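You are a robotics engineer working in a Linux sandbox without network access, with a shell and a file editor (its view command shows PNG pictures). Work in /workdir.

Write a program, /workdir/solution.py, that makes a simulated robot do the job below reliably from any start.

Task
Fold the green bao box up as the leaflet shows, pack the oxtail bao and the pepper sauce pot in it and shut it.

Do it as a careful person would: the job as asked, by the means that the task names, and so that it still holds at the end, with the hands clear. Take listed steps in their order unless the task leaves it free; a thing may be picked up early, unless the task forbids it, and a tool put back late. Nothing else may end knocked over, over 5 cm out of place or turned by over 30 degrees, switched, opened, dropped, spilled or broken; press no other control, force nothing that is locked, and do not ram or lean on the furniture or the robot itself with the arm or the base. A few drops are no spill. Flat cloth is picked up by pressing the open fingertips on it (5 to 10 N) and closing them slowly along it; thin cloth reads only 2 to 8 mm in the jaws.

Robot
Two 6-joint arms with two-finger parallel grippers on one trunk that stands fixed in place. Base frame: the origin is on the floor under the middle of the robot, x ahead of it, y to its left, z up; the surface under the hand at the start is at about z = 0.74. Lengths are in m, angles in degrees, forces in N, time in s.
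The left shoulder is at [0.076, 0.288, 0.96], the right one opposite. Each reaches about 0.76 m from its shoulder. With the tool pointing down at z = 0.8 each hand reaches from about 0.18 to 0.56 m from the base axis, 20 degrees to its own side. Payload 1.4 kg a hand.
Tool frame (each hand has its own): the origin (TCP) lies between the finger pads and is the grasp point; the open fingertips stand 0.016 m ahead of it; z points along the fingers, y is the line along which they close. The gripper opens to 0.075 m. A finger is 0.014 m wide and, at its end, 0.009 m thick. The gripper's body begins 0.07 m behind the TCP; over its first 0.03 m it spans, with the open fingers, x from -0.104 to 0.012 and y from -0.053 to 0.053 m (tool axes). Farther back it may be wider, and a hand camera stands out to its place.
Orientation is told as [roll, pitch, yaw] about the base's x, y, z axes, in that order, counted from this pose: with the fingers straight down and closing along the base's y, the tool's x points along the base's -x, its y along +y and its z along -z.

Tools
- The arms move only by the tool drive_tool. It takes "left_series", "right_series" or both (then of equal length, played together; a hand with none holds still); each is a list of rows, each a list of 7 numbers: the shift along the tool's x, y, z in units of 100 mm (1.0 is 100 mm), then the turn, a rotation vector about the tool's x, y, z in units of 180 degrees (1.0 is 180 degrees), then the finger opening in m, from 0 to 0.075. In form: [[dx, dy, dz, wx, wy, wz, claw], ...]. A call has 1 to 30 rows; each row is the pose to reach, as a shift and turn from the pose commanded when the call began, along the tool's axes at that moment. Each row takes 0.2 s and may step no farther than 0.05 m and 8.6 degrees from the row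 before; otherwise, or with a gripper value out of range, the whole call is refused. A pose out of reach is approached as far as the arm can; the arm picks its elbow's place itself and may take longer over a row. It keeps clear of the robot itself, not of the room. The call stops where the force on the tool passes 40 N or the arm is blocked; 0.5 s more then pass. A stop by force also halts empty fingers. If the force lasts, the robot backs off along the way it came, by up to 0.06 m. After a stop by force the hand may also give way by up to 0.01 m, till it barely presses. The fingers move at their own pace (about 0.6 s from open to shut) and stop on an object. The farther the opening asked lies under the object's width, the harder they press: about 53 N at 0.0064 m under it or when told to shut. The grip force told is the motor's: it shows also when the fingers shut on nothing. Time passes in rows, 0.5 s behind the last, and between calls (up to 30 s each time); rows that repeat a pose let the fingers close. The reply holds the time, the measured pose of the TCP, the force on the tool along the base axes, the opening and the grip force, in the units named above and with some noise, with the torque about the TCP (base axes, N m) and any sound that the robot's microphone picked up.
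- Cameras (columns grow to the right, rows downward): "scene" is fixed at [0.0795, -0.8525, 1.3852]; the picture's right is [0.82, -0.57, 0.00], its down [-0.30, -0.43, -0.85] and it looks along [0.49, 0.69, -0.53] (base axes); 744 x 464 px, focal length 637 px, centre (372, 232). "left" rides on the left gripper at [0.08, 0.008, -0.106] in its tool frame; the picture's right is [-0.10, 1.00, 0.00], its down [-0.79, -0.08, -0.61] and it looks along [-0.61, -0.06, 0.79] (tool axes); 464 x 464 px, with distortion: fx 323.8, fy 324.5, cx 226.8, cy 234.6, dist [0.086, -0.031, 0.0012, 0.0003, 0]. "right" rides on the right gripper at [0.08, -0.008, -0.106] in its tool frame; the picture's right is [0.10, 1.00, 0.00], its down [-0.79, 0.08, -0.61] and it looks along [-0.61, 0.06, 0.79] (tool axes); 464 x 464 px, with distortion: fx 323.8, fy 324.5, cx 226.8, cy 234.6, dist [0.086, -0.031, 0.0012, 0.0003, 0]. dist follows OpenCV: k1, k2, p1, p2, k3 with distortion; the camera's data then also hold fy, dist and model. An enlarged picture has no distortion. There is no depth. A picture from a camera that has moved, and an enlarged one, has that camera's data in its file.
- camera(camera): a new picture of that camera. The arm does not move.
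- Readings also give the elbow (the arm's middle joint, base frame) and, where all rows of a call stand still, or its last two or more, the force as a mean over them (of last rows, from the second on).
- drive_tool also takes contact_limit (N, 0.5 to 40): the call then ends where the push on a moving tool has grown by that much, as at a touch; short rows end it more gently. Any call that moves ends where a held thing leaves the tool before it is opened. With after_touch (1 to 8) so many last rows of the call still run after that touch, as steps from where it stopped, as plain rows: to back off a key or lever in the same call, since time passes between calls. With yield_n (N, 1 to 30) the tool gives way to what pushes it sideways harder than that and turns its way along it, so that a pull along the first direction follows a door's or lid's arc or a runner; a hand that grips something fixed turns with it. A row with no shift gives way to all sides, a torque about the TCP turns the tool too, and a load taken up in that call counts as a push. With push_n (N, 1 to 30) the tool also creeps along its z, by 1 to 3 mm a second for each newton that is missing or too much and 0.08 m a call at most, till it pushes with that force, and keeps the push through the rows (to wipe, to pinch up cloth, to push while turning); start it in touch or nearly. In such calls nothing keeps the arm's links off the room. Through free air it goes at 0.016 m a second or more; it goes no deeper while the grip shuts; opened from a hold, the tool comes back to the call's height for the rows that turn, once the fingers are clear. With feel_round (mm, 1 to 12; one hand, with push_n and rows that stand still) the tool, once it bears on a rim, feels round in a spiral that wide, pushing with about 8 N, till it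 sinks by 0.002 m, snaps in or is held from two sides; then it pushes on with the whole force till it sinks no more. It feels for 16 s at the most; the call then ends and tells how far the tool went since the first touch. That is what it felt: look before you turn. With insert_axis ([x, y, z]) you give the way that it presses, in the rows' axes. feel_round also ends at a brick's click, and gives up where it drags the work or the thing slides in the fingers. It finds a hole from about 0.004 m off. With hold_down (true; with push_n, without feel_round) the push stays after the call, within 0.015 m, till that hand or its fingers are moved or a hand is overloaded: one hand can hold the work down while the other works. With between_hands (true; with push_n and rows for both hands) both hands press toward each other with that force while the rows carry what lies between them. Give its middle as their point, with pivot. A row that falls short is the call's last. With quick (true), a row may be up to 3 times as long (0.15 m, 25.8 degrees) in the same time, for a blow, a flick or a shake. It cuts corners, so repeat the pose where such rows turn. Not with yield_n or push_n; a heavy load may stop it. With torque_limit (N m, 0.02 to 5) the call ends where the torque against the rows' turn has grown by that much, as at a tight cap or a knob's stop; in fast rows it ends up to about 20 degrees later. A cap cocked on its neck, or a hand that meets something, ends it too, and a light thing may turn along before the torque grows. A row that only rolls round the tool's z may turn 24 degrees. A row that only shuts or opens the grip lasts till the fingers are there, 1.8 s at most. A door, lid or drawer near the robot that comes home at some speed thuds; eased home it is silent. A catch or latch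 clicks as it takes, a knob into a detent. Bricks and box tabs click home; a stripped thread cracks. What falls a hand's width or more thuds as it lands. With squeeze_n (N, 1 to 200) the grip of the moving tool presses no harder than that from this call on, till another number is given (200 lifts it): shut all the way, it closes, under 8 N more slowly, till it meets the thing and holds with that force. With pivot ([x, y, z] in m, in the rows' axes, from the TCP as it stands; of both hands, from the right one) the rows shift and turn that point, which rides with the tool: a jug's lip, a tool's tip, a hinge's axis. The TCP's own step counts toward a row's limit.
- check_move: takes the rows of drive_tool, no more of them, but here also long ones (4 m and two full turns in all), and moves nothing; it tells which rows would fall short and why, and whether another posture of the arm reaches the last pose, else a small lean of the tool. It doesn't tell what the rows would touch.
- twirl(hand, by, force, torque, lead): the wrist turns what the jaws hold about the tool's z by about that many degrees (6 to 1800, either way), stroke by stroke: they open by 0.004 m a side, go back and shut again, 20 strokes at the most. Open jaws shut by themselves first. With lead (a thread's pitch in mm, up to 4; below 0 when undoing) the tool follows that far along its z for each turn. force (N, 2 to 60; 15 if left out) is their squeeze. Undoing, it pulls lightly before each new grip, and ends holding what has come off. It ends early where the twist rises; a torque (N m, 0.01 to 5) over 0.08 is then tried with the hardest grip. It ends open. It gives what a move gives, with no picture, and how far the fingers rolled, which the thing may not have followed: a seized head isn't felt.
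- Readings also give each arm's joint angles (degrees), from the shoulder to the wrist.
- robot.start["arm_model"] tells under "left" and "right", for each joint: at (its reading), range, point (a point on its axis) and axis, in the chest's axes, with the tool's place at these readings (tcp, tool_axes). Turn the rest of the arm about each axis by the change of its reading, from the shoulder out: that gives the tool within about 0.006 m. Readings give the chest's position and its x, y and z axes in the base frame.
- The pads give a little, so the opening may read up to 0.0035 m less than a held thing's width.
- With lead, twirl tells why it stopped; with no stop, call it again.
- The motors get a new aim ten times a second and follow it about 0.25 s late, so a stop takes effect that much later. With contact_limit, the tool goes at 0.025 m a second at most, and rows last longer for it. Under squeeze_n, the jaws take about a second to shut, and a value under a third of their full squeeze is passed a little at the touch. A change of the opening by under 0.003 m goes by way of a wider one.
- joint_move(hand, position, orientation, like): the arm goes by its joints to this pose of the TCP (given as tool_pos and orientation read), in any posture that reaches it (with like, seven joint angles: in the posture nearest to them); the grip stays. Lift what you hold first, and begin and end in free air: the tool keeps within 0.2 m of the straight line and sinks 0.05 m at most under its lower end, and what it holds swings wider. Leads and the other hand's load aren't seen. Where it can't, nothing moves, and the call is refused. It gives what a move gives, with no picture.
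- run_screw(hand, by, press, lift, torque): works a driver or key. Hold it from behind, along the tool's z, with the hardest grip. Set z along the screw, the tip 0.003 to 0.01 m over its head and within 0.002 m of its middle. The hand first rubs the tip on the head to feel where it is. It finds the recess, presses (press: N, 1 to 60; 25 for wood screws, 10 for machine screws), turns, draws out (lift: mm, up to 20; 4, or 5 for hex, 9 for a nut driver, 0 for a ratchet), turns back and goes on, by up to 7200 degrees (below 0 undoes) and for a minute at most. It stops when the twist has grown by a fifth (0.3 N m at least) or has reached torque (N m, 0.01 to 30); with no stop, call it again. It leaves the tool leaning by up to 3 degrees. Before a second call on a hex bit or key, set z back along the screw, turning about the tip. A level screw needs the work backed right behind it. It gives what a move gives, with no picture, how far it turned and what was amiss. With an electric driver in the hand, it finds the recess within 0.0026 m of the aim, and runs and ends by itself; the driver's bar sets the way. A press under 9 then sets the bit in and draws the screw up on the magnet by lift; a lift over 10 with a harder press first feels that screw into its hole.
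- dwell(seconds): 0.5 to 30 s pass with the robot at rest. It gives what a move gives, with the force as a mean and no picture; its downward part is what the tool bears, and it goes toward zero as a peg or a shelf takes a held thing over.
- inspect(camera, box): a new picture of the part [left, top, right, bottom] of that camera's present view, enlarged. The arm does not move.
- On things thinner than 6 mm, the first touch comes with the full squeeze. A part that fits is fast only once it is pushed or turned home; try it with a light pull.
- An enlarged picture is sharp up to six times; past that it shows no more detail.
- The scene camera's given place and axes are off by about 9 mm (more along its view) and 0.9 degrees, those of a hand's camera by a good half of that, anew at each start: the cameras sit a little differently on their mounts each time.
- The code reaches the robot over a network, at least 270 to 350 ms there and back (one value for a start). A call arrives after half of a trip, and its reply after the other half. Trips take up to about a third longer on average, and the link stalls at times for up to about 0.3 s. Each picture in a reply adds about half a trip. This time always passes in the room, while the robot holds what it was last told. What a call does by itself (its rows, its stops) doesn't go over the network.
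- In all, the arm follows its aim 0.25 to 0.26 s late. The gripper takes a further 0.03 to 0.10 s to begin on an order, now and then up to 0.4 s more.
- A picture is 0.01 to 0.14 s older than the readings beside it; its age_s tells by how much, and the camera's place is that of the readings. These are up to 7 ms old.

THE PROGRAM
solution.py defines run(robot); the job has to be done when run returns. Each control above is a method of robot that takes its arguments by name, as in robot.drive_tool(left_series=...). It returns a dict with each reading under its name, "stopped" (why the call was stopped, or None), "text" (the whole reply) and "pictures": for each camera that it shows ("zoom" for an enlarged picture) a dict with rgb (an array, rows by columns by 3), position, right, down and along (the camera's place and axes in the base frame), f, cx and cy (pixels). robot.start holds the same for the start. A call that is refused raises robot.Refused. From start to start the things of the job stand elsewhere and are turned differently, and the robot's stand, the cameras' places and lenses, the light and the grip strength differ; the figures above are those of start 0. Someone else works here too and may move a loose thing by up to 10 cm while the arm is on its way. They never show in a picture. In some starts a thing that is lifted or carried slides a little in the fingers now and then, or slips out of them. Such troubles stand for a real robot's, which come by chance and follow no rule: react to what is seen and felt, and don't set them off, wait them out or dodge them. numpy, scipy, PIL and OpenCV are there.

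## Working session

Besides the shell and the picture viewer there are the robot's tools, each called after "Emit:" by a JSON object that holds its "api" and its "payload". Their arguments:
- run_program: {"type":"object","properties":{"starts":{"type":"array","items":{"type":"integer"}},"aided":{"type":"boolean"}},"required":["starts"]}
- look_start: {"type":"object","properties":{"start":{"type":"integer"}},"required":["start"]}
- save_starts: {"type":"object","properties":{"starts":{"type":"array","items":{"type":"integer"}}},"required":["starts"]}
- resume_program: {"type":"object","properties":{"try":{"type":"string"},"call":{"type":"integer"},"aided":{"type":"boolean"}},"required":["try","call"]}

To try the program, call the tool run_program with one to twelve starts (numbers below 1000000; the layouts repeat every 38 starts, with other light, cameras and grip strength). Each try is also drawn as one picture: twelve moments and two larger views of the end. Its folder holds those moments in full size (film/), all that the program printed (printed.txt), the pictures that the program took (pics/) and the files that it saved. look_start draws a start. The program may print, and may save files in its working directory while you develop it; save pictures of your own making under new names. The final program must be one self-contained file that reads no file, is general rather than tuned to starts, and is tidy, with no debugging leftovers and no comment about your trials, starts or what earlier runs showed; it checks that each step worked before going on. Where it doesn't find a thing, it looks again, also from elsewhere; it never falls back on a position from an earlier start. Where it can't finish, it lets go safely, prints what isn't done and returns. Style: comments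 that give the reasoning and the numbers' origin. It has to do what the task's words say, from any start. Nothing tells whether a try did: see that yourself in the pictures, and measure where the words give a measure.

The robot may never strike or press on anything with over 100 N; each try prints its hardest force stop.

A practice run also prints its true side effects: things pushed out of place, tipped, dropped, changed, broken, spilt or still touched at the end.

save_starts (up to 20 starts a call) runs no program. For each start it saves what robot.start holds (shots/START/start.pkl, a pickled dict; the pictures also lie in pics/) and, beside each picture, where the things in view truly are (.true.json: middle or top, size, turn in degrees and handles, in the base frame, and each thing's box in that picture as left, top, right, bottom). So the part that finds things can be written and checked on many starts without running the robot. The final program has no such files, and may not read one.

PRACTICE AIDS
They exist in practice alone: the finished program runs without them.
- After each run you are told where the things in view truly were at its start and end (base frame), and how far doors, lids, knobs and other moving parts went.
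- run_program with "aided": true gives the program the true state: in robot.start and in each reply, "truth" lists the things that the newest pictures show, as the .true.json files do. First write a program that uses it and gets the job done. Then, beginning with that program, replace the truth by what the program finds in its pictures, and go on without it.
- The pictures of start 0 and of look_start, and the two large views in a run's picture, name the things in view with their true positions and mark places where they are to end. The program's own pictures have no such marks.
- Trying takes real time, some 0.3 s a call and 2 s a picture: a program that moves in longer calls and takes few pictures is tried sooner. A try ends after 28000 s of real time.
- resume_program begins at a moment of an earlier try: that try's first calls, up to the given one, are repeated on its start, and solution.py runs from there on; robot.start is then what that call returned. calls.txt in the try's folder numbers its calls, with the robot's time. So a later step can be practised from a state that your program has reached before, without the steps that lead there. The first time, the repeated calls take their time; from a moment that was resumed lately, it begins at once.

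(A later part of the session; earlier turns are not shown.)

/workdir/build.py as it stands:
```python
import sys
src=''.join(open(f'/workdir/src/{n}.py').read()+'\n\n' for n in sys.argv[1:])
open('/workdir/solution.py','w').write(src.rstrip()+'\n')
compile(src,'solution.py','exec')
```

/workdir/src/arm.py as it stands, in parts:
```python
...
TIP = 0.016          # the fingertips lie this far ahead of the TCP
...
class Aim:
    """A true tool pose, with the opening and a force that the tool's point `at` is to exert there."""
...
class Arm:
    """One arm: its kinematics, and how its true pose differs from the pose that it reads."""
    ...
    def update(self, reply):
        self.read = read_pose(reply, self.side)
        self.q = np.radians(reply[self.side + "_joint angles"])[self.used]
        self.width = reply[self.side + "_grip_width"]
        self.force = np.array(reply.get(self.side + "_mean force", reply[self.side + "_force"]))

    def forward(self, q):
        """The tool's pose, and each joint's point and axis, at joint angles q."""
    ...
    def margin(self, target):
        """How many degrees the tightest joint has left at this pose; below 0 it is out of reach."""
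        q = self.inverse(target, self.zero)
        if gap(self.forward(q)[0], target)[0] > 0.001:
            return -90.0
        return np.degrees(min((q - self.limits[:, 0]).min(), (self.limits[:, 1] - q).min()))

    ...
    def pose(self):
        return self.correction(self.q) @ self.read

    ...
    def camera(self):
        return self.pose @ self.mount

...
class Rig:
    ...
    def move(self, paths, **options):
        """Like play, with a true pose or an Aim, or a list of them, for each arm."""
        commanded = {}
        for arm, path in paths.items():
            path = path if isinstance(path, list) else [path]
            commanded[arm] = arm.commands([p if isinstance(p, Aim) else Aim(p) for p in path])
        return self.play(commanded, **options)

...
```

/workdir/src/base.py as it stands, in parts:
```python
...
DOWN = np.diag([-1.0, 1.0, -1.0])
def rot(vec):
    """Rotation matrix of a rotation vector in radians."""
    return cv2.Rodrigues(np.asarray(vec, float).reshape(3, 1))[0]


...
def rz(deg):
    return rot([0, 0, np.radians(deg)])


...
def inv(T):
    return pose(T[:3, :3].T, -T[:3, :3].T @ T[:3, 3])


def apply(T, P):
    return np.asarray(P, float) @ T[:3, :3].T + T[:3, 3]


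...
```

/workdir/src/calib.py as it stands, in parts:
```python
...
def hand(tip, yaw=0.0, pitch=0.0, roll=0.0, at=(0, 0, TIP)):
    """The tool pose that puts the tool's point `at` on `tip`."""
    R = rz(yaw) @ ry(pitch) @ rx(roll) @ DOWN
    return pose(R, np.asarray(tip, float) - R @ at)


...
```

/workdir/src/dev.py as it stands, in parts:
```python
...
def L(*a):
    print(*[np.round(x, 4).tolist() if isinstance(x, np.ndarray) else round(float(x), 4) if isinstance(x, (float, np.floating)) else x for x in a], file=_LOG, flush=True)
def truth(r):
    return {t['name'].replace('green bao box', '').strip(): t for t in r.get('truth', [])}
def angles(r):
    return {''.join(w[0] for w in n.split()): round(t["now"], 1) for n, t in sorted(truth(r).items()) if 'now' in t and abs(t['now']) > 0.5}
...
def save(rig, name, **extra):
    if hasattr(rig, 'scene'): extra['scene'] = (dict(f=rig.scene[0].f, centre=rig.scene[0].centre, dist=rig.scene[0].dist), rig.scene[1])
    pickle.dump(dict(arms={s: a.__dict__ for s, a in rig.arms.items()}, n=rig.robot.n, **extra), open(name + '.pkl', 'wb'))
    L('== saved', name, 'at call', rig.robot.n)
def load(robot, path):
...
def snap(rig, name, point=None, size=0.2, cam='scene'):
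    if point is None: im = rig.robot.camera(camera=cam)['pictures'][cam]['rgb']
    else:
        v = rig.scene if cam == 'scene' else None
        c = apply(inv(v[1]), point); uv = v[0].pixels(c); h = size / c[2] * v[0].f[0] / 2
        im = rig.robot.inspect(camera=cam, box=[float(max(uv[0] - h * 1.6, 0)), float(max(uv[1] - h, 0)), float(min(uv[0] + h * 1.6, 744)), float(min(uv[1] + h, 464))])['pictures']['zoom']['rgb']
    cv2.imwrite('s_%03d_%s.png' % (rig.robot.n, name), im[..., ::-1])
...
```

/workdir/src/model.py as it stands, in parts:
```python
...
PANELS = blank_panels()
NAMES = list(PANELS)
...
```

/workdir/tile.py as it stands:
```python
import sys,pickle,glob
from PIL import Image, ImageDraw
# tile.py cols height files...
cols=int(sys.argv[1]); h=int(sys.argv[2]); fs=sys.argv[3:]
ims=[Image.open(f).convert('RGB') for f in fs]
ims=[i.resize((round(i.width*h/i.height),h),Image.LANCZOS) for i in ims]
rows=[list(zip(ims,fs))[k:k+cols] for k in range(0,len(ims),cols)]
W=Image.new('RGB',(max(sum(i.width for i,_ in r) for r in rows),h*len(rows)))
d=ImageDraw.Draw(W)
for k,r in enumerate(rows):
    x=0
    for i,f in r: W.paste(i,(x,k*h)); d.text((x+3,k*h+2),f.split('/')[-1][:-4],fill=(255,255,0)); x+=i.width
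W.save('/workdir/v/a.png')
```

Emit:
{"api": "resume_program", "payload": {"try": "017_start0", "call": 43, "aided": true}}

```text
start 0: the program ran to its end; ended at 123 s after 32 calls; force stops 0; side effects: none; picture: runs/018_start0/film.png
truly, at the start (base frame, m): green bao box middle [0.37, -0.074, 0.741], turned -84.0 degrees; oxtail bao middle [0.436, 0.278, 0.761], turned 51.0 degrees; green bao box inside top [0.374, -0.074, 0.742], turned -84.0 degrees; pepper sauce pot middle [0.504, -0.331, 0.756], turned -177.0 degrees; green bao box left wall top middle [0.354, 0.085, 0.741], turned to 0.0 degrees (shut 90.0, open 0.0); green bao box left outer wall middle [0.358, 0.049, 0.741], turned to -0.0 degrees (shut 90.0, open 0.0); green bao box left inner wall middle [0.351, 0.12, 0.741], turned to 0.0 degrees (shut 90.0, open 0.0); green bao box left front ear middle [0.272, 0.029, 0.741], turned to -0.0 degrees (shut 90.0, open 0.0); green bao box left back ear middle [0.446, 0.047, 0.741], turned to 0.0 degrees (shut 90.0, open 0.0); green bao box right wall top middle [0.387, -0.234, 0.741], turned to 0.0 degrees (shut 90.0, open 0.0); green bao box right inner wall middle [0.39, -0.269, 0.741], turned to 0.0 degrees (shut 90.0, open 0.0); green bao box right outer wall middle [0.383, -0.198, 0.741], turned to -0.0 degrees (shut 90.0, open 0.0); green bao box right front ear middle [0.294, -0.196, 0.741], turned to -0.0 degrees (shut 90.0, open 0.0); green bao box front wall middle [0.282, -0.083, 0.741], turned to 0.0 degrees (shut 90.0, open 0.0); green bao box right back ear middle [0.469, -0.178, 0.741], turned to 0.0 degrees (shut 90.0, open 0.0); green bao box back wall middle [0.46, -0.065, 0.741], turned to -0.0 degrees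 (shut 90.0, open 0.0)
truly, at the end (base frame, m): green bao box middle [0.368, -0.073, 0.741], turned -84.0 degrees; oxtail bao middle [0.436, 0.278, 0.761], turned 51.0 degrees; green bao box inside top [0.372, -0.072, 0.742], turned -84.0 degrees; pepper sauce pot middle [0.504, -0.331, 0.756], turned -177.0 degrees; green bao box front wall middle [0.299, -0.08, 0.772], turned to 67.3 degrees (shut 90.0, open 0.0); green bao box right front ear middle [0.311, -0.192, 0.77], turned to 0.0 degrees (shut 90.0, open 0.0); green bao box right outer wall middle [0.38, -0.197, 0.741], turned to 0.1 degrees (shut 90.0, open 0.0); green bao box right wall top middle [0.384, -0.232, 0.741], turned to -0.1 degrees (shut 90.0, open 0.0); green bao box left front ear middle [0.288, 0.033, 0.77], turned to 0.0 degrees (shut 90.0, open 0.0); green bao box back wall middle [0.457, -0.064, 0.741], turned to 0.0 degrees (shut 90.0, open 0.0); green bao box right inner wall middle [0.388, -0.267, 0.741], turned to -0.1 degrees (shut 90.0, open 0.0); green bao box right back ear middle [0.467, -0.176, 0.741], turned to 0.3 degrees (shut 90.0, open 0.0); green bao box left outer wall middle [0.355, 0.051, 0.741], turned to 0.1 degrees (shut 90.0, open 0.0); green bao box left wall top middle [0.351, 0.087, 0.741], turned to -0.1 degrees (shut 90.0, open 0.0); green bao box left back ear middle [0.443, 0.049, 0.741], turned to 0.2 degrees (shut 90.0, open 0.0); green bao box left inner wall middle [0.348, 0.122, 0.741], turned to -0.1 degrees (shut 90.0, open 0.0)
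truly, parts that move: green bao box left wall top turns from 90 (shut) to 0 (open) degrees: 0 at the start, -0.1 to 0.1 on the way, -0.1 at the end; green bao box left outer wall turns from 90 (shut) to 0 (open) degrees: -0 at the start, -0 to 0.5 on the way, 0.1 at the end; green bao box left inner wall turns from 90 (shut) to 0 (open) degrees: 0 at the start, -0.1 to 0 on the way, -0.1 at the end; green bao box left front ear turns from 90 (shut) to 0 (open) degrees: -0 at the start, -0 to -0 on the way, 0 at the end; green bao box left back ear turns from 90 (shut) to 0 (open) degrees: 0 at the start, 0 to 0.3 on the way, 0.2 at the end; green bao box right wall top turns from 90 (shut) to 0 (open) degrees: 0 at the start, -0.1 to 0 on the way, -0.1 at the end; green bao box right inner wall turns from 90 (shut) to 0 (open) degrees: 0 at the start, -0.1 to 0 on the way, -0.1 at the end; green bao box right outer wall turns from 90 (shut) to 0 (open) degrees: -0 at the start, -0 to 0.3 on the way, 0.1 at the end
```

```bash
cd /workdir; R=$(ls -d runs/*|tail -1); cat $R/log.txt; python3 tile.py 4 300 $R/s_*
```

```text
#47 down r [-90.1, -39.3, 0.2] F [3.9, 0.2, 15.5] w 74.0 {'fw': 12.9} ([0.367, -0.074, 0.741], -84.0, 0)
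     ff 0.1 tq [-0.14, 0.6, -0.06] read: roll -1.1 A,B [[-127.1, -39.4, -1.8], [-44.1, -39.1, -0.1]]
#48 shut r [-89.7, -40.4, -0.2] F [-2.0, 0.4, 16.3] w 68.3 {'fw': 13.0} ([0.366, -0.074, 0.741], -84.0, 0)
     ff 9.1 tq [0.02, -0.5, -0.02] read: roll -0.9 A,B [[-123.8, -40.4, -2.0], [-46.5, -40.4, -0.8]]
#49 rolled 10 r [-86.9, -40.0, 7.0] F [-1.7, -0.0, 15.1] w 67.4 {'fw': 25.3} ([0.366, -0.074, 0.741], -84.0, 0)
     ff 5.8 tq [0.09, -0.65, 0.08] read: roll 9.7 A,B [[-120.3, -40.2, 11.4], [-45.0, -39.8, -1.5]]
#50 rolled 20 r [-85.8, -40.4, 13.9] F [-2.1, 1.1, 13.2] w 63.0 {'fw': 36.9} ([0.366, -0.075, 0.741], -84.0, 0)
     ff 7.3 tq [-0.05, -0.4, 0.02] read: roll 20.1 A,B [[-115.8, -40.5, 23.5], [-48.2, -40.3, -1.3]]
#51 rolled 30 r [-82.3, -40.5, 19.8] F [-0.5, 2.7, 13.6] w 57.7 {'fw': 45.4} ([0.368, -0.074, 0.741], -84.0, 0)
     ff 12.1 tq [-0.01, -0.38, 0.06] read: roll 31.0 A,B [[-107.7, -40.7, 33.5], [-50.5, -40.2, -0.8]]
#52 rolled 40 r [-77.9, -40.6, 24.5] F [-2.9, -0.2, 14.2] w 57.1 {'fw': 56.1} ([0.368, -0.074, 0.741], -84.0, 0)
     ff 8.8 tq [0.16, -0.28, 0.09] read: roll 41.3 A,B [[-100.2, -40.8, 42.4], [-50.5, -40.3, -1.2]]
#54 open r [-80.5, -40.3, 30.4] F [2.5, 1.7, 6.9] w 74.7 {'fw': 23.9} ([0.375, -0.073, 0.741], -84.0, 0)
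     ff 0.0 tq [0.04, -0.12, 0.02] read: roll 40.6 A,B [[-109.7, -40.4, 53.7], [-46.2, -40.0, -0.7]]
#55 up r [-88.7, -41.3, 9.0] F [1.1, 1.2, -0.4] w 75.1 {'fw': 23.9} ([0.376, -0.074, 0.741], -84.0, 0)
     ff 0.1 tq [0.03, 0.04, 0.05] read: roll 0.0 A,B [[-126.2, -41.5, 7.7], [-42.1, -41.2, 7.6]]
== saved p2 at call 55
#58 down r [-86.4, -40.3, 0.1] F [-0.2, 0.8, 16.6] w 75.0 {'fw': 23.9} ([0.377, -0.073, 0.741], -84.0, 0)
     ff 0.1 tq [0.01, -0.26, -0.05] read: roll -0.8 A,B [[-123.9, -40.3, -1.8], [-39.9, -40.3, -0.6]]
#59 shut r [-82.5, -40.4, 0.1] F [-1.1, 1.0, 14.0] w 57.8 {'fw': 35.8} ([0.376, -0.073, 0.741], -84.0, 0)
     ff 3.2 tq [0.01, -0.01, -0.19] read: roll -1.3 A,B [[-111.3, -40.5, -1.9], [-44.5, -40.3, -0.4]]
#60 rolled 10 r [-75.3, -39.8, 5.3] F [-0.4, 0.0, 11.1] w 40.6 {'fw': 64.1} ([0.375, -0.073, 0.741], -84.0, 0)
     ff 0.2 tq [-0.07, -0.32, -0.05] read: roll 10.1 A,B [[-95.5, -39.9, 7.5], [-46.7, -39.6, -1.1]]
#61 rolled 20 r [-59.6, -37.5, 3.1] F [2.6, 1.9, 10.7] w 1.6 {'fw': 109.0} ([0.37, -0.072, 0.741], -84.0, 0)
     ff 51.5 tq [-0.17, -0.09, 0.04] read: roll 18.8 A,B [[-60.8, -37.5, 2.2], [-50.7, -37.4, -1.3]]
#62 rolled 30 r [-56.9, -39.0, 3.6] F [-4.6, 1.3, 12.1] w 1.5 {'bw': 0.6, 'fw': 122.1} ([0.37, -0.072, 0.742], -84.0, 1)
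     ff 10.4 tq [0.0, -0.28, 0.08] read: roll 32.4 A,B [[-58.2, -39.0, 2.9], [-49.4, -39.0, -2.8]]
#64 open r [-87.2, -39.3, 25.8] F [1.4, 1.2, 6.0] w 74.7 {'fw': 65.8} ([0.371, -0.072, 0.741], -84.0, 0)
     ff 0.0 tq [0.04, -0.14, 0.0] read: roll 32.8 A,B [[-119.3, -39.3, 45.0], [-49.0, -39.2, -0.4]]
#65 up r [-82.2, -39.4, 9.3] F [1.7, 1.2, -0.6] w 75.0 {'fw': 65.8} ([0.371, -0.072, 0.741], -84.0, 0)
     ff 0.0 tq [-0.02, 0.05, 0.02] read: roll -0.1 A,B [[-119.7, -39.5, 8.0], [-35.7, -39.2, 8.1]]
== saved p3 at call 65
#68 down r [-75.1, -38.6, 0.4] F [1.8, 0.5, 15.2] w 74.6 {'fw': 65.8} ([0.371, -0.072, 0.741], -84.0, 0)
     ff 0.1 tq [-0.1, 0.53, -0.08] read: roll -1.3 A,B [[-112.3, -38.8, -1.8], [-28.7, -38.3, 0.1]]
#69 shut r [-66.7, -39.8, 0.1] F [-3.8, 1.0, 15.8] w 52.7 {'fw': 65.4} ([0.369, -0.072, 0.741], -84.0, 0)
     ff 0.0 tq [0.12, -0.5, -0.01] read: roll -0.6 A,B [[-93.0, -40.0, -1.5], [-31.3, -39.5, -0.9]]
#70 rolled 10 r [-57.0, -38.6, 3.5] F [-1.6, -0.4, 12.4] w 28.8 {'fw': 88.9} ([0.368, -0.072, 0.741], -84.0, 0)
     ff 0.1 tq [0.06, -0.32, -0.06] read: roll 8.4 A,B [[-71.4, -38.8, 4.3], [-34.0, -38.3, -1.2]]
#71 rolled 20 r [-49.4, -38.2, 4.4] F [-2.8, -0.5, 13.9] w 12.9 {'fw': 120.8} ([0.367, -0.072, 0.741], -84.0, 0)
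     ff 10.5 tq [-0.01, -0.25, -0.02] read: roll 19.5 A,B [[-55.9, -38.3, 5.3], [-35.2, -38.0, -2.0]]
#73 open r [-78.0, -38.1, 17.4] F [1.5, 1.5, 8.1] w 74.8 {'fw': 67.4} ([0.367, -0.072, 0.741], -84.0, 0)
     ff 0.1 tq [0.08, -0.25, 0.07] read: roll 21.5 A,B [[-113.3, -38.3, 29.8], [-35.3, -37.8, -0.8]]
#74 up r [-75.2, -40.9, 8.5] F [3.4, 1.3, -0.5] w 75.1 {'fw': 67.3} ([0.368, -0.073, 0.741], -84.0, 0)
     ff 0.0 tq [0.03, 0.08, 0.02] read: roll -0.0 A,B [[-112.7, -41.0, 7.2], [-28.7, -40.7, 7.2]]
== saved p4 at call 74
```

View /workdir/v/a.png

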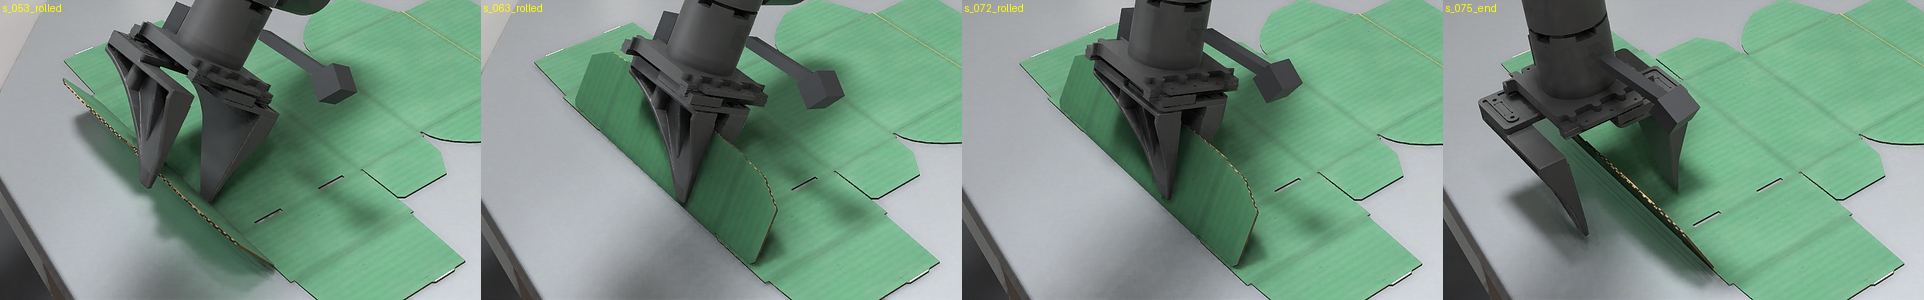

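```bash
cd /workdir
cat > offline.py <<'EOF'
import pickle, numpy as np
def load_src(*names):
    g = {}
    exec(''.join(open(f'/workdir/src/{n}.py').read() + '\n' for n in names), g)
    return g
EOF
cat > reach.py <<'EOF'
from offline import *
globals().update(load_src('base','model','vision0','arm','calib'))
st = pickle.load(open('shots/0/start.pkl','rb'))
a = Arm(st,'left')
T,p,ax = a.forward(a.q)
np.set_printoptions(precision=3,suppress=True,linewidth=200)
print('joint pts in tool frame'); print(apply(inv(T),p)); print(ax@T[:3,:3]); print('base',p)
print(np.degrees(a.limits))
# lean direction: hand's up axis leans toward heading h by tilt t; best yaw range
for tip in [(0.26,0.05,0.75),(0.32,0.05,0.75),(0.38,0.05,0.75),(0.44,0.05,0.75),(0.50,0.12,0.75),(0.55,0.12,0.75),(0.35,0.2,0.75),(0.35,-0.1,0.75),(0.42,0.05,0.95)]:
    print('tip',tip)
    for yaw in (0,-90,90,180):
        out=[]
        for h in (0,90,180,270):
            ok=[t for t in range(0,91,10) if a.margin(pose(*(lambda R:(R,np.array(tip)-R@[0,0,TIP]))(rot(np.radians(t)*np.array([-np.sin(np.radians(h)),np.cos(np.radians(h)),0]))@rz(yaw)@DOWN)))>3]
            out.append('%s:%s'%({0:'+x',90:'+y',180:'-x',270:'-y'}[h],'%d-%d'%(ok[0],ok[-1]) if ok else '--'))
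        print('   yaw',yaw,*out)
EOF
python3 reach.py
```

```text
joint pts in tool frame
[[ 0.268  0.228  0.031]
 [ 0.251  0.216 -0.01 ]
 [ 0.159  0.149 -0.248]
 [-0.044  0.    -0.24 ]
 [-0.076 -0.023 -0.166]
 [-0.044  0.    -0.131]]
[[ 0.005 -0.001  1.   ]
 [-0.592  0.806  0.004]
 [-0.592  0.806  0.004]
 [-0.592  0.806  0.004]
 [-0.806 -0.592  0.   ]
 [-0.    -0.    -1.   ]]
base [[0.06  0.3   0.919]
 [0.076 0.288 0.96 ]
 [0.167 0.221 1.198]
 [0.37  0.072 1.192]
 [0.402 0.048 1.118]
 [0.37  0.072 1.082]]
[[-148.  173.]
 [ -88.  118.]
 [   2.  175.]
 [ -88.   88.]
 [   2.  178.]
 [-118.  118.]]
tip (0.26, 0.05, 0.75)
   yaw 0 +x:0-40 +y:0-70 -x:0-80 -y:0-40
   yaw -90 +x:0-40 +y:0-70 -x:0-80 -y:0-40
   yaw 90 +x:50-50 +y:-- -x:-- -y:--
   yaw 180 +x:-- +y:-- -x:20-80 -y:30-40
tip (0.32, 0.05, 0.75)
   yaw 0 +x:0-30 +y:0-80 -x:0-80 -y:0-30
   yaw -90 +x:0-30 +y:0-80 -x:0-80 -y:0-30
   yaw 90 +x:40-40 +y:-- -x:-- -y:--
   yaw 180 +x:-- +y:-- -x:-- -y:40-40
tip (0.38, 0.05, 0.75)
   yaw 0 +x:0-20 +y:0-80 -x:0-70 -y:0-20
   yaw -90 +x:0-20 +y:0-80 -x:0-80 -y:0-20
   yaw 90 +x:30-30 +y:30-60 -x:-- -y:--
   yaw 180 +x:-- +y:-- -x:-- -y:--
tip (0.44, 0.05, 0.75)
   yaw 0 +x:0-10 +y:0-80 -x:0-70 -y:0-10
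   yaw -90 +x:0-10 +y:0-80 -x:0-80 -y:0-10
   yaw 90 +x:20-20 +y:20-60 -x:60-70 -y:--
   yaw 180 +x:-- +y:-- -x:-- -y:--
tip (0.5, 0.12, 0.75)
   yaw 0 +x:0-0 +y:0-80 -x:0-70 -y:0-10
   yaw -90 +x:0-0 +y:0-80 -x:0-70 -y:0-10
   yaw 90 +x:0-10 +y:0-80 -x:0-60 -y:0-10
   yaw 180 +x:-- +y:-- -x:-- -y:--
tip (0.55, 0.12, 0.75)
   yaw 0 +x:-- +y:30-70 -x:10-80 -y:--
   yaw -90 +x:-- +y:10-80 -x:10-80 -y:--
   yaw 90 +x:0-0 +y:0-80 -x:0-70 -y:0-10
   yaw 180 +x:-- +y:-- -x:-- -y:--
tip (0.35, 0.2, 0.75)
   yaw 0 +x:0-30 +y:0-80 -x:0-60 -y:0-50
   yaw -90 +x:0-40 +y:0-60 -x:0-60 -y:0-60
   yaw 90 +x:0-40 +y:0-80 -x:0-40 -y:0-20
   yaw 180 +x:-- +y:-- -x:-- -y:--
tip (0.35, -0.1, 0.75)
   yaw 0 +x:0-0 +y:0-80 -x:0-80 -y:0-0
   yaw -90 +x:0-0 +y:0-80 -x:0-90 -y:0-0
   yaw 90 +x:-- +y:-- -x:-- -y:--
   yaw 180 +x:-- +y:70-70 -x:30-40 -y:--
tip (0.42, 0.05, 0.95)
   yaw 0 +x:-- +y:10-90 -x:10-90 -y:--
   yaw -90 +x:-- +y:10-90 -x:10-90 -y:--
   yaw 90 +x:-- +y:20-60 -x:70-80 -y:--
   yaw 180 +x:-- +y:90-90 -x:-- -y:--
```

```bash
cd /workdir; cat > layouts.py <<'EOF'
from offline import *
import json,glob
globals().update(load_src('base','model'))
W=np.full((4*330,5*400,3),255,np.uint8)
for k in range(20):
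    th={}
    for f in glob.glob(f'shots/{k}/pics/*.true.json'):
        for t in json.load(open(f))['things']: th[t['name']]=t
    im=np.full((330,400,3),255,np.uint8)
    px=lambda P:np.round(np.c_[200-np.atleast_2d(P)[:,1]*360,340-np.atleast_2d(P)[:,0]*360]).astype(np.int32)
    b=th.get('green bao box')
    if b:
        B=pose(rz(b['yaw']+90),b['centre'])
        for n in NAMES: cv2.polylines(im,[px(apply(B,np.c_[PANELS[n][3],np.zeros(len(PANELS[n][3]))]))],True,(0,140,0))
    B=pose(None,(0.35,0,0))
    for n in NAMES: cv2.polylines(im,[px(apply(B,np.c_[PANELS[n][3],np.zeros(len(PANELS[n][3]))]))],True,(220,200,200))
    for n,t in th.items():
        if 'box' in n or 'centre' not in t: continue
        s=t.get('size',[.02,.02]); c=np.array([[1,1,0],[1,-1,0],[-1,-1,0],[-1,1,0]])*np.r_[s[0],s[1],0]/2
        cv2.polylines(im,[px(apply(pose(rz(t.get('yaw',0)),t['centre']),c))],True,(0,0,220),2)
    cv2.putText(im,str(k),(5,20),0,0.7,(0,0,0)); cv2.rectangle(im,(0,0),(399,329),(0,0,0))
    W[k//5*330:k//5*330+330,k%5*400:k%5*400+400]=im
cv2.imwrite('v/a.png',W)
EOF
python3 layouts.py
```

```text
(no output)
```

View /workdir/v/a.png

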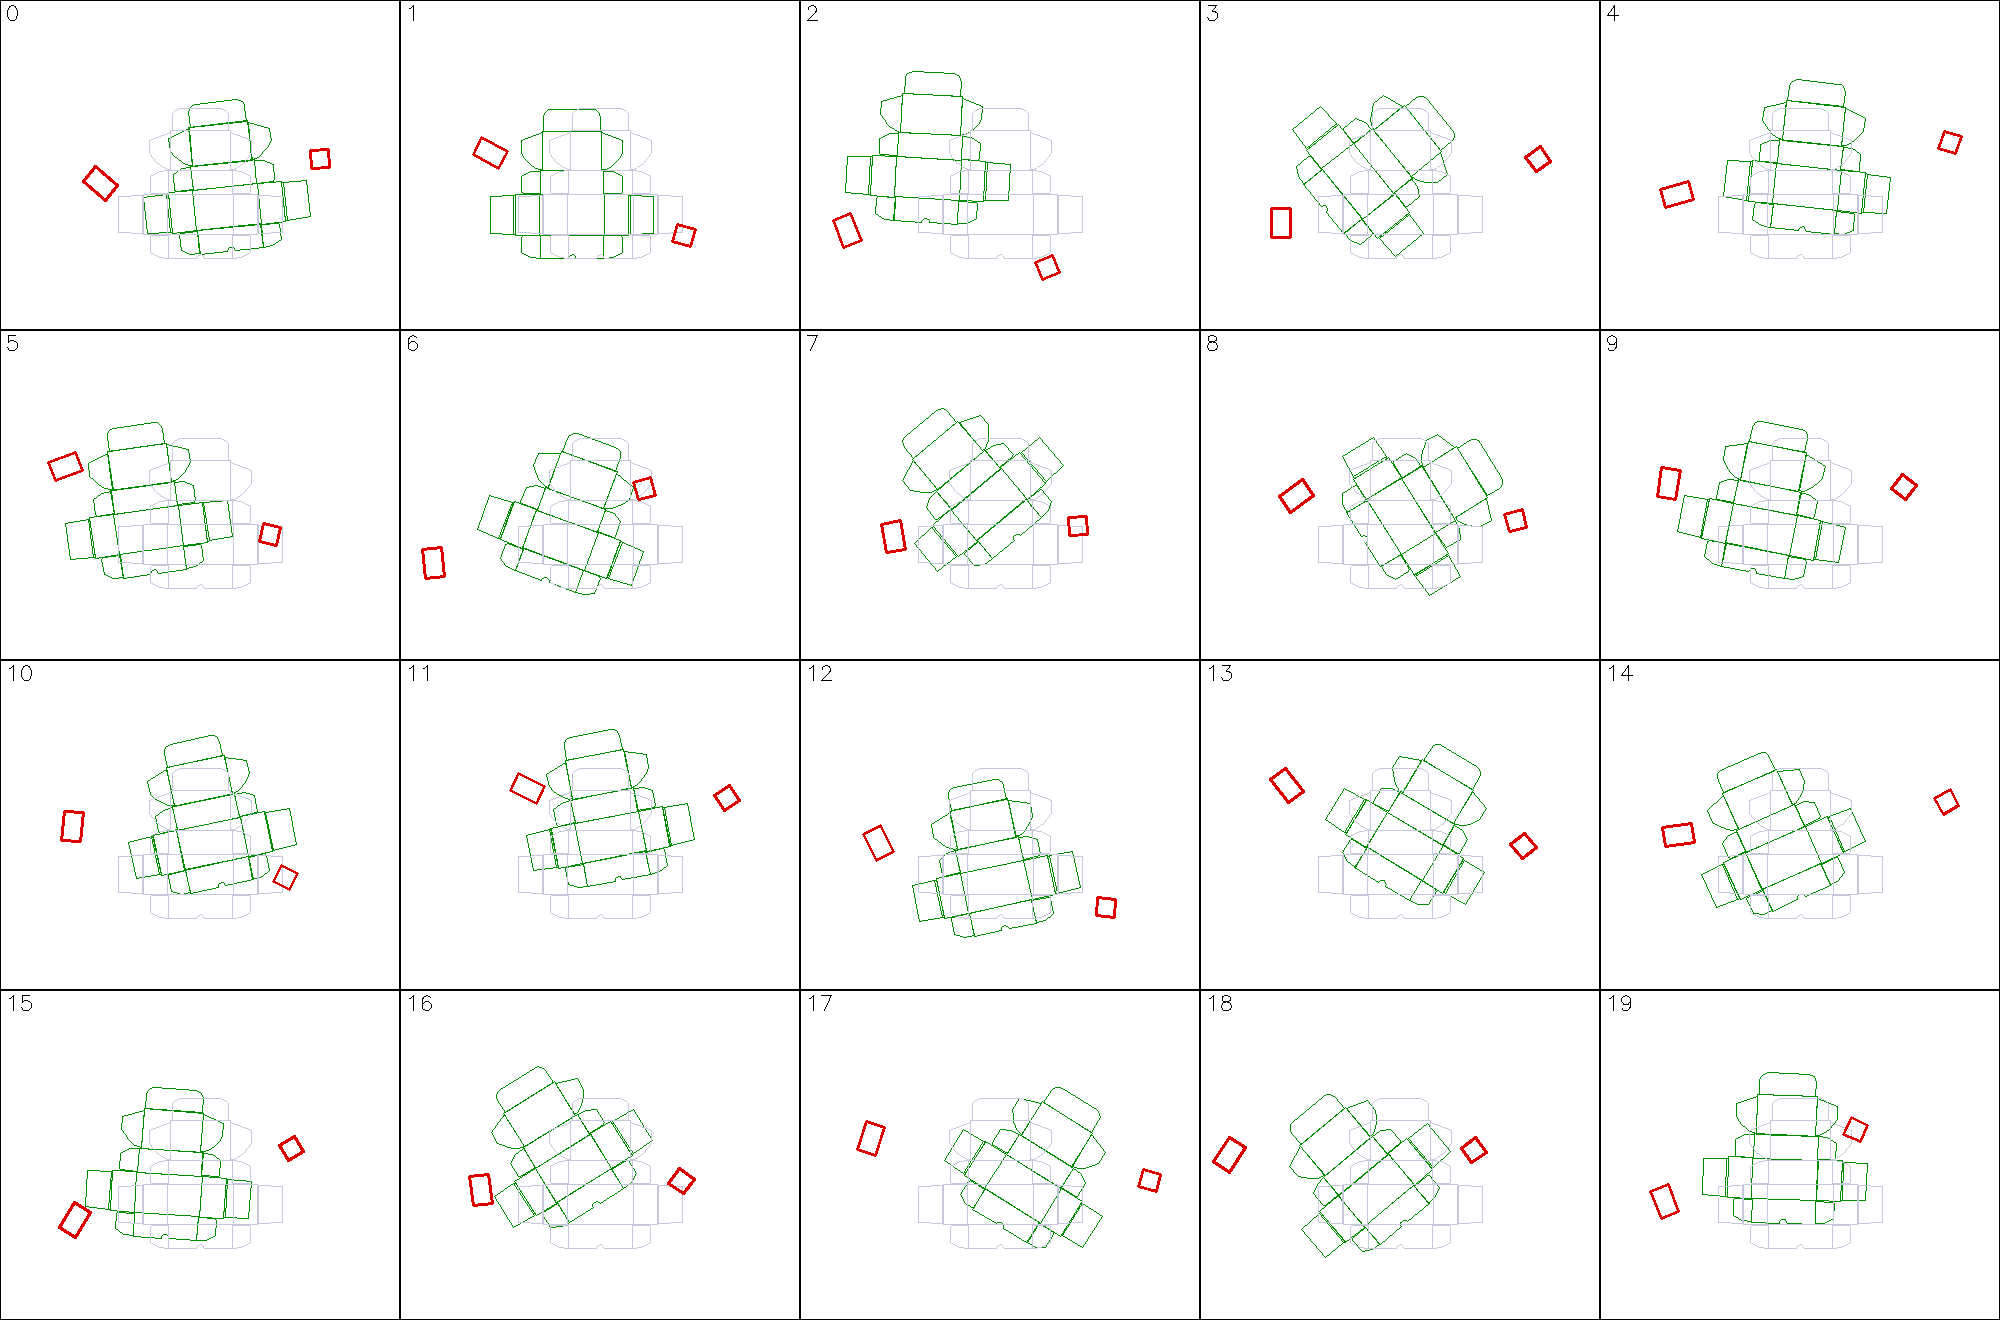

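```bash
cd /workdir; cat > src/e7.py <<'EOF'
def run(robot):
    rig, d = load(robot, '018_start0/p4'); box0 = box = d['box']; Lh, Rh = rig.left, rig.right
    def st(tag):
        L('#%d' % rig.robot.n, tag, angles(rig.robot.last), truth(rig.robot.last)['']['centre'], truth(rig.robot.last)['']['tilt'], 'F', Rh.force)
    def track():
        c = truth(rig.robot.last)['']['centre']; b = box0.copy(); b[:2, 3] += np.array(c[:2]) - [0.370, -0.074]; return b
    rig.robot.camera(camera='scene'); box = track()
    def f(phi, r=0.055, side=1):
        p = np.radians(phi)
        return box @ hand([-0.056 - r * np.cos(p) - side * 0.001 * np.sin(p), -0.03, r * np.sin(p) - side * 0.001 * np.cos(p)], 90, 0, 0, (0, -side * 0.009, 0.0173))
    H = lambda p, y=90: box @ hand(p, y, 0, 0, (0, 0, 0.0173))
    rig.move({Rh: [H([-0.075, -0.03, 0.09]), Aim(H([-0.12, -0.03, 0.09]), 0.0), f(45)]}, hold=2, squeeze_n=200); st('start')
    for a in (75, 85, 95, 105):
        rig.move({Rh: f(a)}, step=0.01, hold=1); st('free %d' % a)
    rig.move({Rh: f(45)}, step=0.02); box = track()
    rig.move({Rh: f(45), Lh: [Aim(H([0, 0.2, 0.1], -90), 0.075), H([0, 0.2, 0.015], -90)]}, hold=1)
    rig.move({Lh: Aim(H([0, 0.2, 0.001], -90), None, (0, 0, -10))}, step=0.005, hold=1); st('held')
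    save(rig, 'held', box=box)
    def sweep(a, b, **k):
        rig.move({Rh: [f(x, **k) for x in np.linspace(a, b, 2 + int(abs(a - b) / 12))]}, step=0.02, hold=1); st('sweep %d' % b)
    sweep(45, 140); sweep(140, 45)
    sweep(45, 140)
    rig.robot.dwell(seconds=30); st('dwelt')
    sweep(140, 45)
    rig.robot.dwell(seconds=30); st('rested')
    sweep(45, 160); sweep(160, 45)
    sweep(45, 178); snap(rig, 'flat', box[:3, 3], 0.25); sweep(178, 45)
    rig.move({Rh: [H([-0.1, -0.03, 0.09]), H([0.0, -0.03, 0.09]), f(135, side=-1)]})
    for b in (75, 60, 45, 30):
        sweep(135, b, side=-1); sweep(b, 135, side=-1)
    snap(rig, 'end', box[:3, 3], 0.25)
EOF
python3 build.py base model vision0 arm calib dev e7
```

```text
(no output)
```

Emit:
{"api": "resume_program", "payload": {"try": "018_start0", "call": 74, "aided": true}}

```text
start 0: the program ran to its end; ended at 248 s after 30 calls; force stops 0; side effects: bao box left inner is still touched; picture: runs/019_start0/film.png
truly, at the start (base frame, m): green bao box middle [0.37, -0.074, 0.741], turned -84.0 degrees; oxtail bao middle [0.436, 0.278, 0.761], turned 51.0 degrees; green bao box inside top [0.374, -0.074, 0.742], turned -84.0 degrees; pepper sauce pot middle [0.504, -0.331, 0.756], turned -177.0 degrees; green bao box left wall top middle [0.354, 0.085, 0.741], turned to 0.0 degrees (shut 90.0, open 0.0); green bao box left outer wall middle [0.358, 0.049, 0.741], turned to -0.0 degrees (shut 90.0, open 0.0); green bao box left inner wall middle [0.351, 0.12, 0.741], turned to 0.0 degrees (shut 90.0, open 0.0); green bao box left front ear middle [0.272, 0.029, 0.741], turned to -0.0 degrees (shut 90.0, open 0.0); green bao box left back ear middle [0.446, 0.047, 0.741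], turned to 0.0 degrees (shut 90.0, open 0.0); green bao box right wall top middle [0.387, -0.234, 0.741], turned to 0.0 degrees (shut 90.0, open 0.0); green bao box right inner wall middle [0.39, -0.269, 0.741], turned to 0.0 degrees (shut 90.0, open 0.0); green bao box right outer wall middle [0.383, -0.198, 0.741], turned to -0.0 degrees (shut 90.0, open 0.0); green bao box right front ear middle [0.294, -0.196, 0.741], turned to -0.0 degrees (shut 90.0, open 0.0); green bao box front wall middle [0.282, -0.083, 0.741], turned to 0.0 degrees (shut 90.0, open 0.0); green bao box right back ear middle [0.469, -0.178, 0.741], turned to 0.0 degrees (shut 90.0, open 0.0); green bao box back wall middle [0.46, -0.065, 0.741], turned to -0.0 degrees (shut 90.0, open 0.0)
truly, at the end (base frame, m): green bao box middle [0.409, -0.065, 0.741], turned -82.0 degrees; oxtail bao middle [0.436, 0.278, 0.761], turned 51.0 degrees; green bao box inside top [0.413, -0.064, 0.742], turned -82.0 degrees; pepper sauce pot middle [0.504, -0.331, 0.756], turned -177.0 degrees; green bao box left inner wall middle [0.383, 0.129, 0.741], turned to 0.6 degrees (shut 90.0, open 0.0); green bao box left wall top middle [0.387, 0.094, 0.741], turned to -0.5 degrees (shut 90.0, open 0.0); green bao box front wall middle [0.325, -0.076, 0.759], turned to 31.8 degrees (shut 90.0, open 0.0); green bao box left outer wall middle [0.392, 0.059, 0.741], turned to -0.0 degrees (shut 90.0, open 0.0); green bao box right front ear middle [0.341, -0.188, 0.758], turned to 0.0 degrees (shut 90.0, open 0.0); green bao box right outer wall middle [0.425, -0.188, 0.741], turned to 0.0 degrees (shut 90.0, open 0.0); green bao box left front ear middle [0.311, 0.037, 0.758], turned to -0.0 degrees (shut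 90.0, open 0.0); green bao box left back ear middle [0.481, 0.059, 0.741], turned to 0.2 degrees (shut 90.0, open 0.0); green bao box back wall middle [0.497, -0.053, 0.741], turned to 0.0 degrees (shut 90.0, open 0.0); green bao box right wall top middle [0.43, -0.223, 0.741], turned to -0.0 degrees (shut 90.0, open 0.0); green bao box right back ear middle [0.511, -0.165, 0.741], turned to 0.3 degrees (shut 90.0, open 0.0); green bao box right inner wall middle [0.435, -0.258, 0.741], turned to -0.0 degrees (shut 90.0, open 0.0)
truly, parts that move: green bao box left wall top turns from 90 (shut) to 0 (open) degrees: 0 at the start, -0.5 to 0 on the way, -0.5 at the end; green bao box left outer wall turns from 90 (shut) to 0 (open) degrees: -0 at the start, -0.1 to 0.4 on the way, -0 at the end; green bao box left inner wall turns from 90 (shut) to 0 (open) degrees: 0 at the start, -0.2 to 0.6 on the way, 0.6 at the end; green bao box left front ear turns from 90 (shut) to 0 (open) degrees: -0 at the start, -0 to -0 on the way, -0 at the end; green bao box left back ear turns from 90 (shut) to 0 (open) degrees: 0 at the start, 0 to 0.2 on the way, 0.2 at the end; green bao box right wall top turns from 90 (shut) to 0 (open) degrees: 0 at the start, -0.1 to 0 on the way, -0 at the end; green bao box right inner wall turns from 90 (shut) to 0 (open) degrees: 0 at the start, -0.1 to 0 on the way, -0 at the end; green bao box right outer wall turns from 90 (shut) to 0 (open) degrees: -0 at the start, -0 to 0.5 on the way, 0 at the end
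```

```bash
cd /workdir; R=$(ls -d runs/*|tail -1); cat $R/log.txt; python3 tile.py 4 300 $R/s_*
```

```text
#76 start {'fw': 32.0} [0.409, -0.065, 0.741] 0 F [-0.35, 0.6, 0.68]
#77 free 75 {'fw': 32.0} [0.409, -0.065, 0.741] 0 F [-0.9, -0.8, 0.2]
#78 free 85 {'fw': 32.0} [0.409, -0.065, 0.741] 0 F [-1.8, -0.8, -0.1]
#79 free 95 {'fw': 32.0} [0.409, -0.065, 0.741] 0 F [-1.3, 0.2, 0.1]
#80 free 105 {'fw': 32.0} [0.409, -0.065, 0.741] 0 F [-0.4, 0.3, 0.4]
#83 held {'fw': 32.1} [0.408, -0.065, 0.741] 0 F [0.0, -0.4, 0.1]
== saved held at call 83
#84 sweep 140 {'fw': 32.1} [0.408, -0.065, 0.741] 0 F [-0.9, -1.4, -0.2]
#85 sweep 45 {'fw': 32.1} [0.408, -0.065, 0.741] 0 F [0.8, 1.1, 1.3]
#86 sweep 140 {'fw': 32.1} [0.409, -0.065, 0.741] 0 F [-1.2, -1.3, 0.8]
#87 dwelt {'fw': 32.1} [0.409, -0.065, 0.741] 0 F [-1.2, -1.3, 0.8]
#88 sweep 45 {'fw': 32.1} [0.409, -0.065, 0.741] 0 F [1.0, 0.9, -0.2]
#89 rested {'fw': 32.1} [0.409, -0.065, 0.741] 0 F [1.0, 0.9, -0.2]
   #90 drive_tool None {'the right forearm leant on something, up to 8 N': ''}
#90 sweep 160 {'fw': 32.2} [0.409, -0.065, 0.741] 0 F [-1.4, -2.8, 2.8]
   #91 drive_tool None {'the right forearm leant on something, up to 5 N': ''}
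#91 sweep 45 {'fw': 32.2} [0.409, -0.065, 0.741] 0 F [1.0, -0.6, -0.1]
   #92 drive_tool None {'right hand out of reach, approached as far as the arm can': 'row 13 (row 13: the arm would meet the other arm; short by 0.006 m and 0.0 degrees)', 'the right forearm leant on something, up to 9 N': ''}
#92 sweep 178 {'fw': 32.2} [0.409, -0.065, 0.741] 0 F [-1.9, -1.8, 1.7]
   #94 drive_tool None {'right hand out of reach, approached as far as the arm can': 'row 1 (row 1: the arm would meet the other arm; short by 0.017 m and 2.0 degrees)', 'the right forearm leant on something, up to 4 N': ''}
#94 sweep 45 {'fw': 32.2} [0.409, -0.065, 0.741] 0 F [-0.3, -2.1, 1.9]
   #95 drive_tool None {'right hand out of reach, approached as far as the arm can': 'row 10 (row 10: the arm would meet the other arm; short by 0.004 m and 0.0 degrees)', 'the right forearm leant on something, up to 8 N': ''}
   #96 drive_tool None {'the right forearm leant on something, up to 5 N': ''}
#96 sweep 75 {'fw': 32.2} [0.409, -0.065, 0.741] 0 F [1.2, 1.0, -0.1]
   #97 drive_tool None {'the right forearm leant on something, up to 6 N': ''}
#97 sweep 135 {'fw': 32.2} [0.409, -0.065, 0.741] 0 F [-1.9, -2.1, 1.2]
#98 sweep 60 {'fw': 32.2} [0.409, -0.065, 0.741] 0 F [2.0, 0.2, -1.2]
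   #99 drive_tool None {'the right forearm leant on something, up to 5 N': ''}
#99 sweep 135 {'fw': 32.2, 'liw': 0.6} [0.409, -0.065, 0.741] 0 F [-1.4, -0.9, 0.4]
#100 sweep 45 {'fw': 26.7} [0.409, -0.065, 0.741] 0 F [1.5, 0.0, 0.0]
   #101 drive_tool None {'the right forearm leant on something, up to 9 N': ''}
#101 sweep 135 {'fw': 32.1, 'liw': 0.6} [0.409, -0.065, 0.741] 0 F [-1.5, -0.6, 0.2]
#102 sweep 30 {'fw': 15.3} [0.409, -0.065, 0.741] 0 F [2.0, 1.2, 0.4]
   #103 drive_tool None {'the right forearm leant on something, up to 8 N': ''}
#103 sweep 135 {'fw': 31.8, 'liw': 0.6} [0.409, -0.065, 0.741] 0 F [-1.5, -1.2, 1.4]
```

```bash
cd /workdir; R=$(ls -d runs/*|tail -1); ls $R/film; cat $R/calls.txt | sed -n 72,80p | cut -c1-200; python3 tile.py 3 420 $(ls $R/film/*|sed -n '1p;2p;5p;8p') $R/s_*
```

```text
00_70s.png
01_83s.png
02_89s.png
03_100s.png
04_105s.png
05_119s.png
06_120s.png
07_136s.png
08_145s.png
09_210s.png
10_222s.png
11_248s.png
72 115.5 s inspect
73 117.5 s drive_tool
74 119.2 s drive_tool
75 119.6 s camera
76 122.7 s drive_tool
77 124.3 s drive_tool
78 125.6 s drive_tool
79 126.8 s drive_tool
80 128.1 s drive_tool
```

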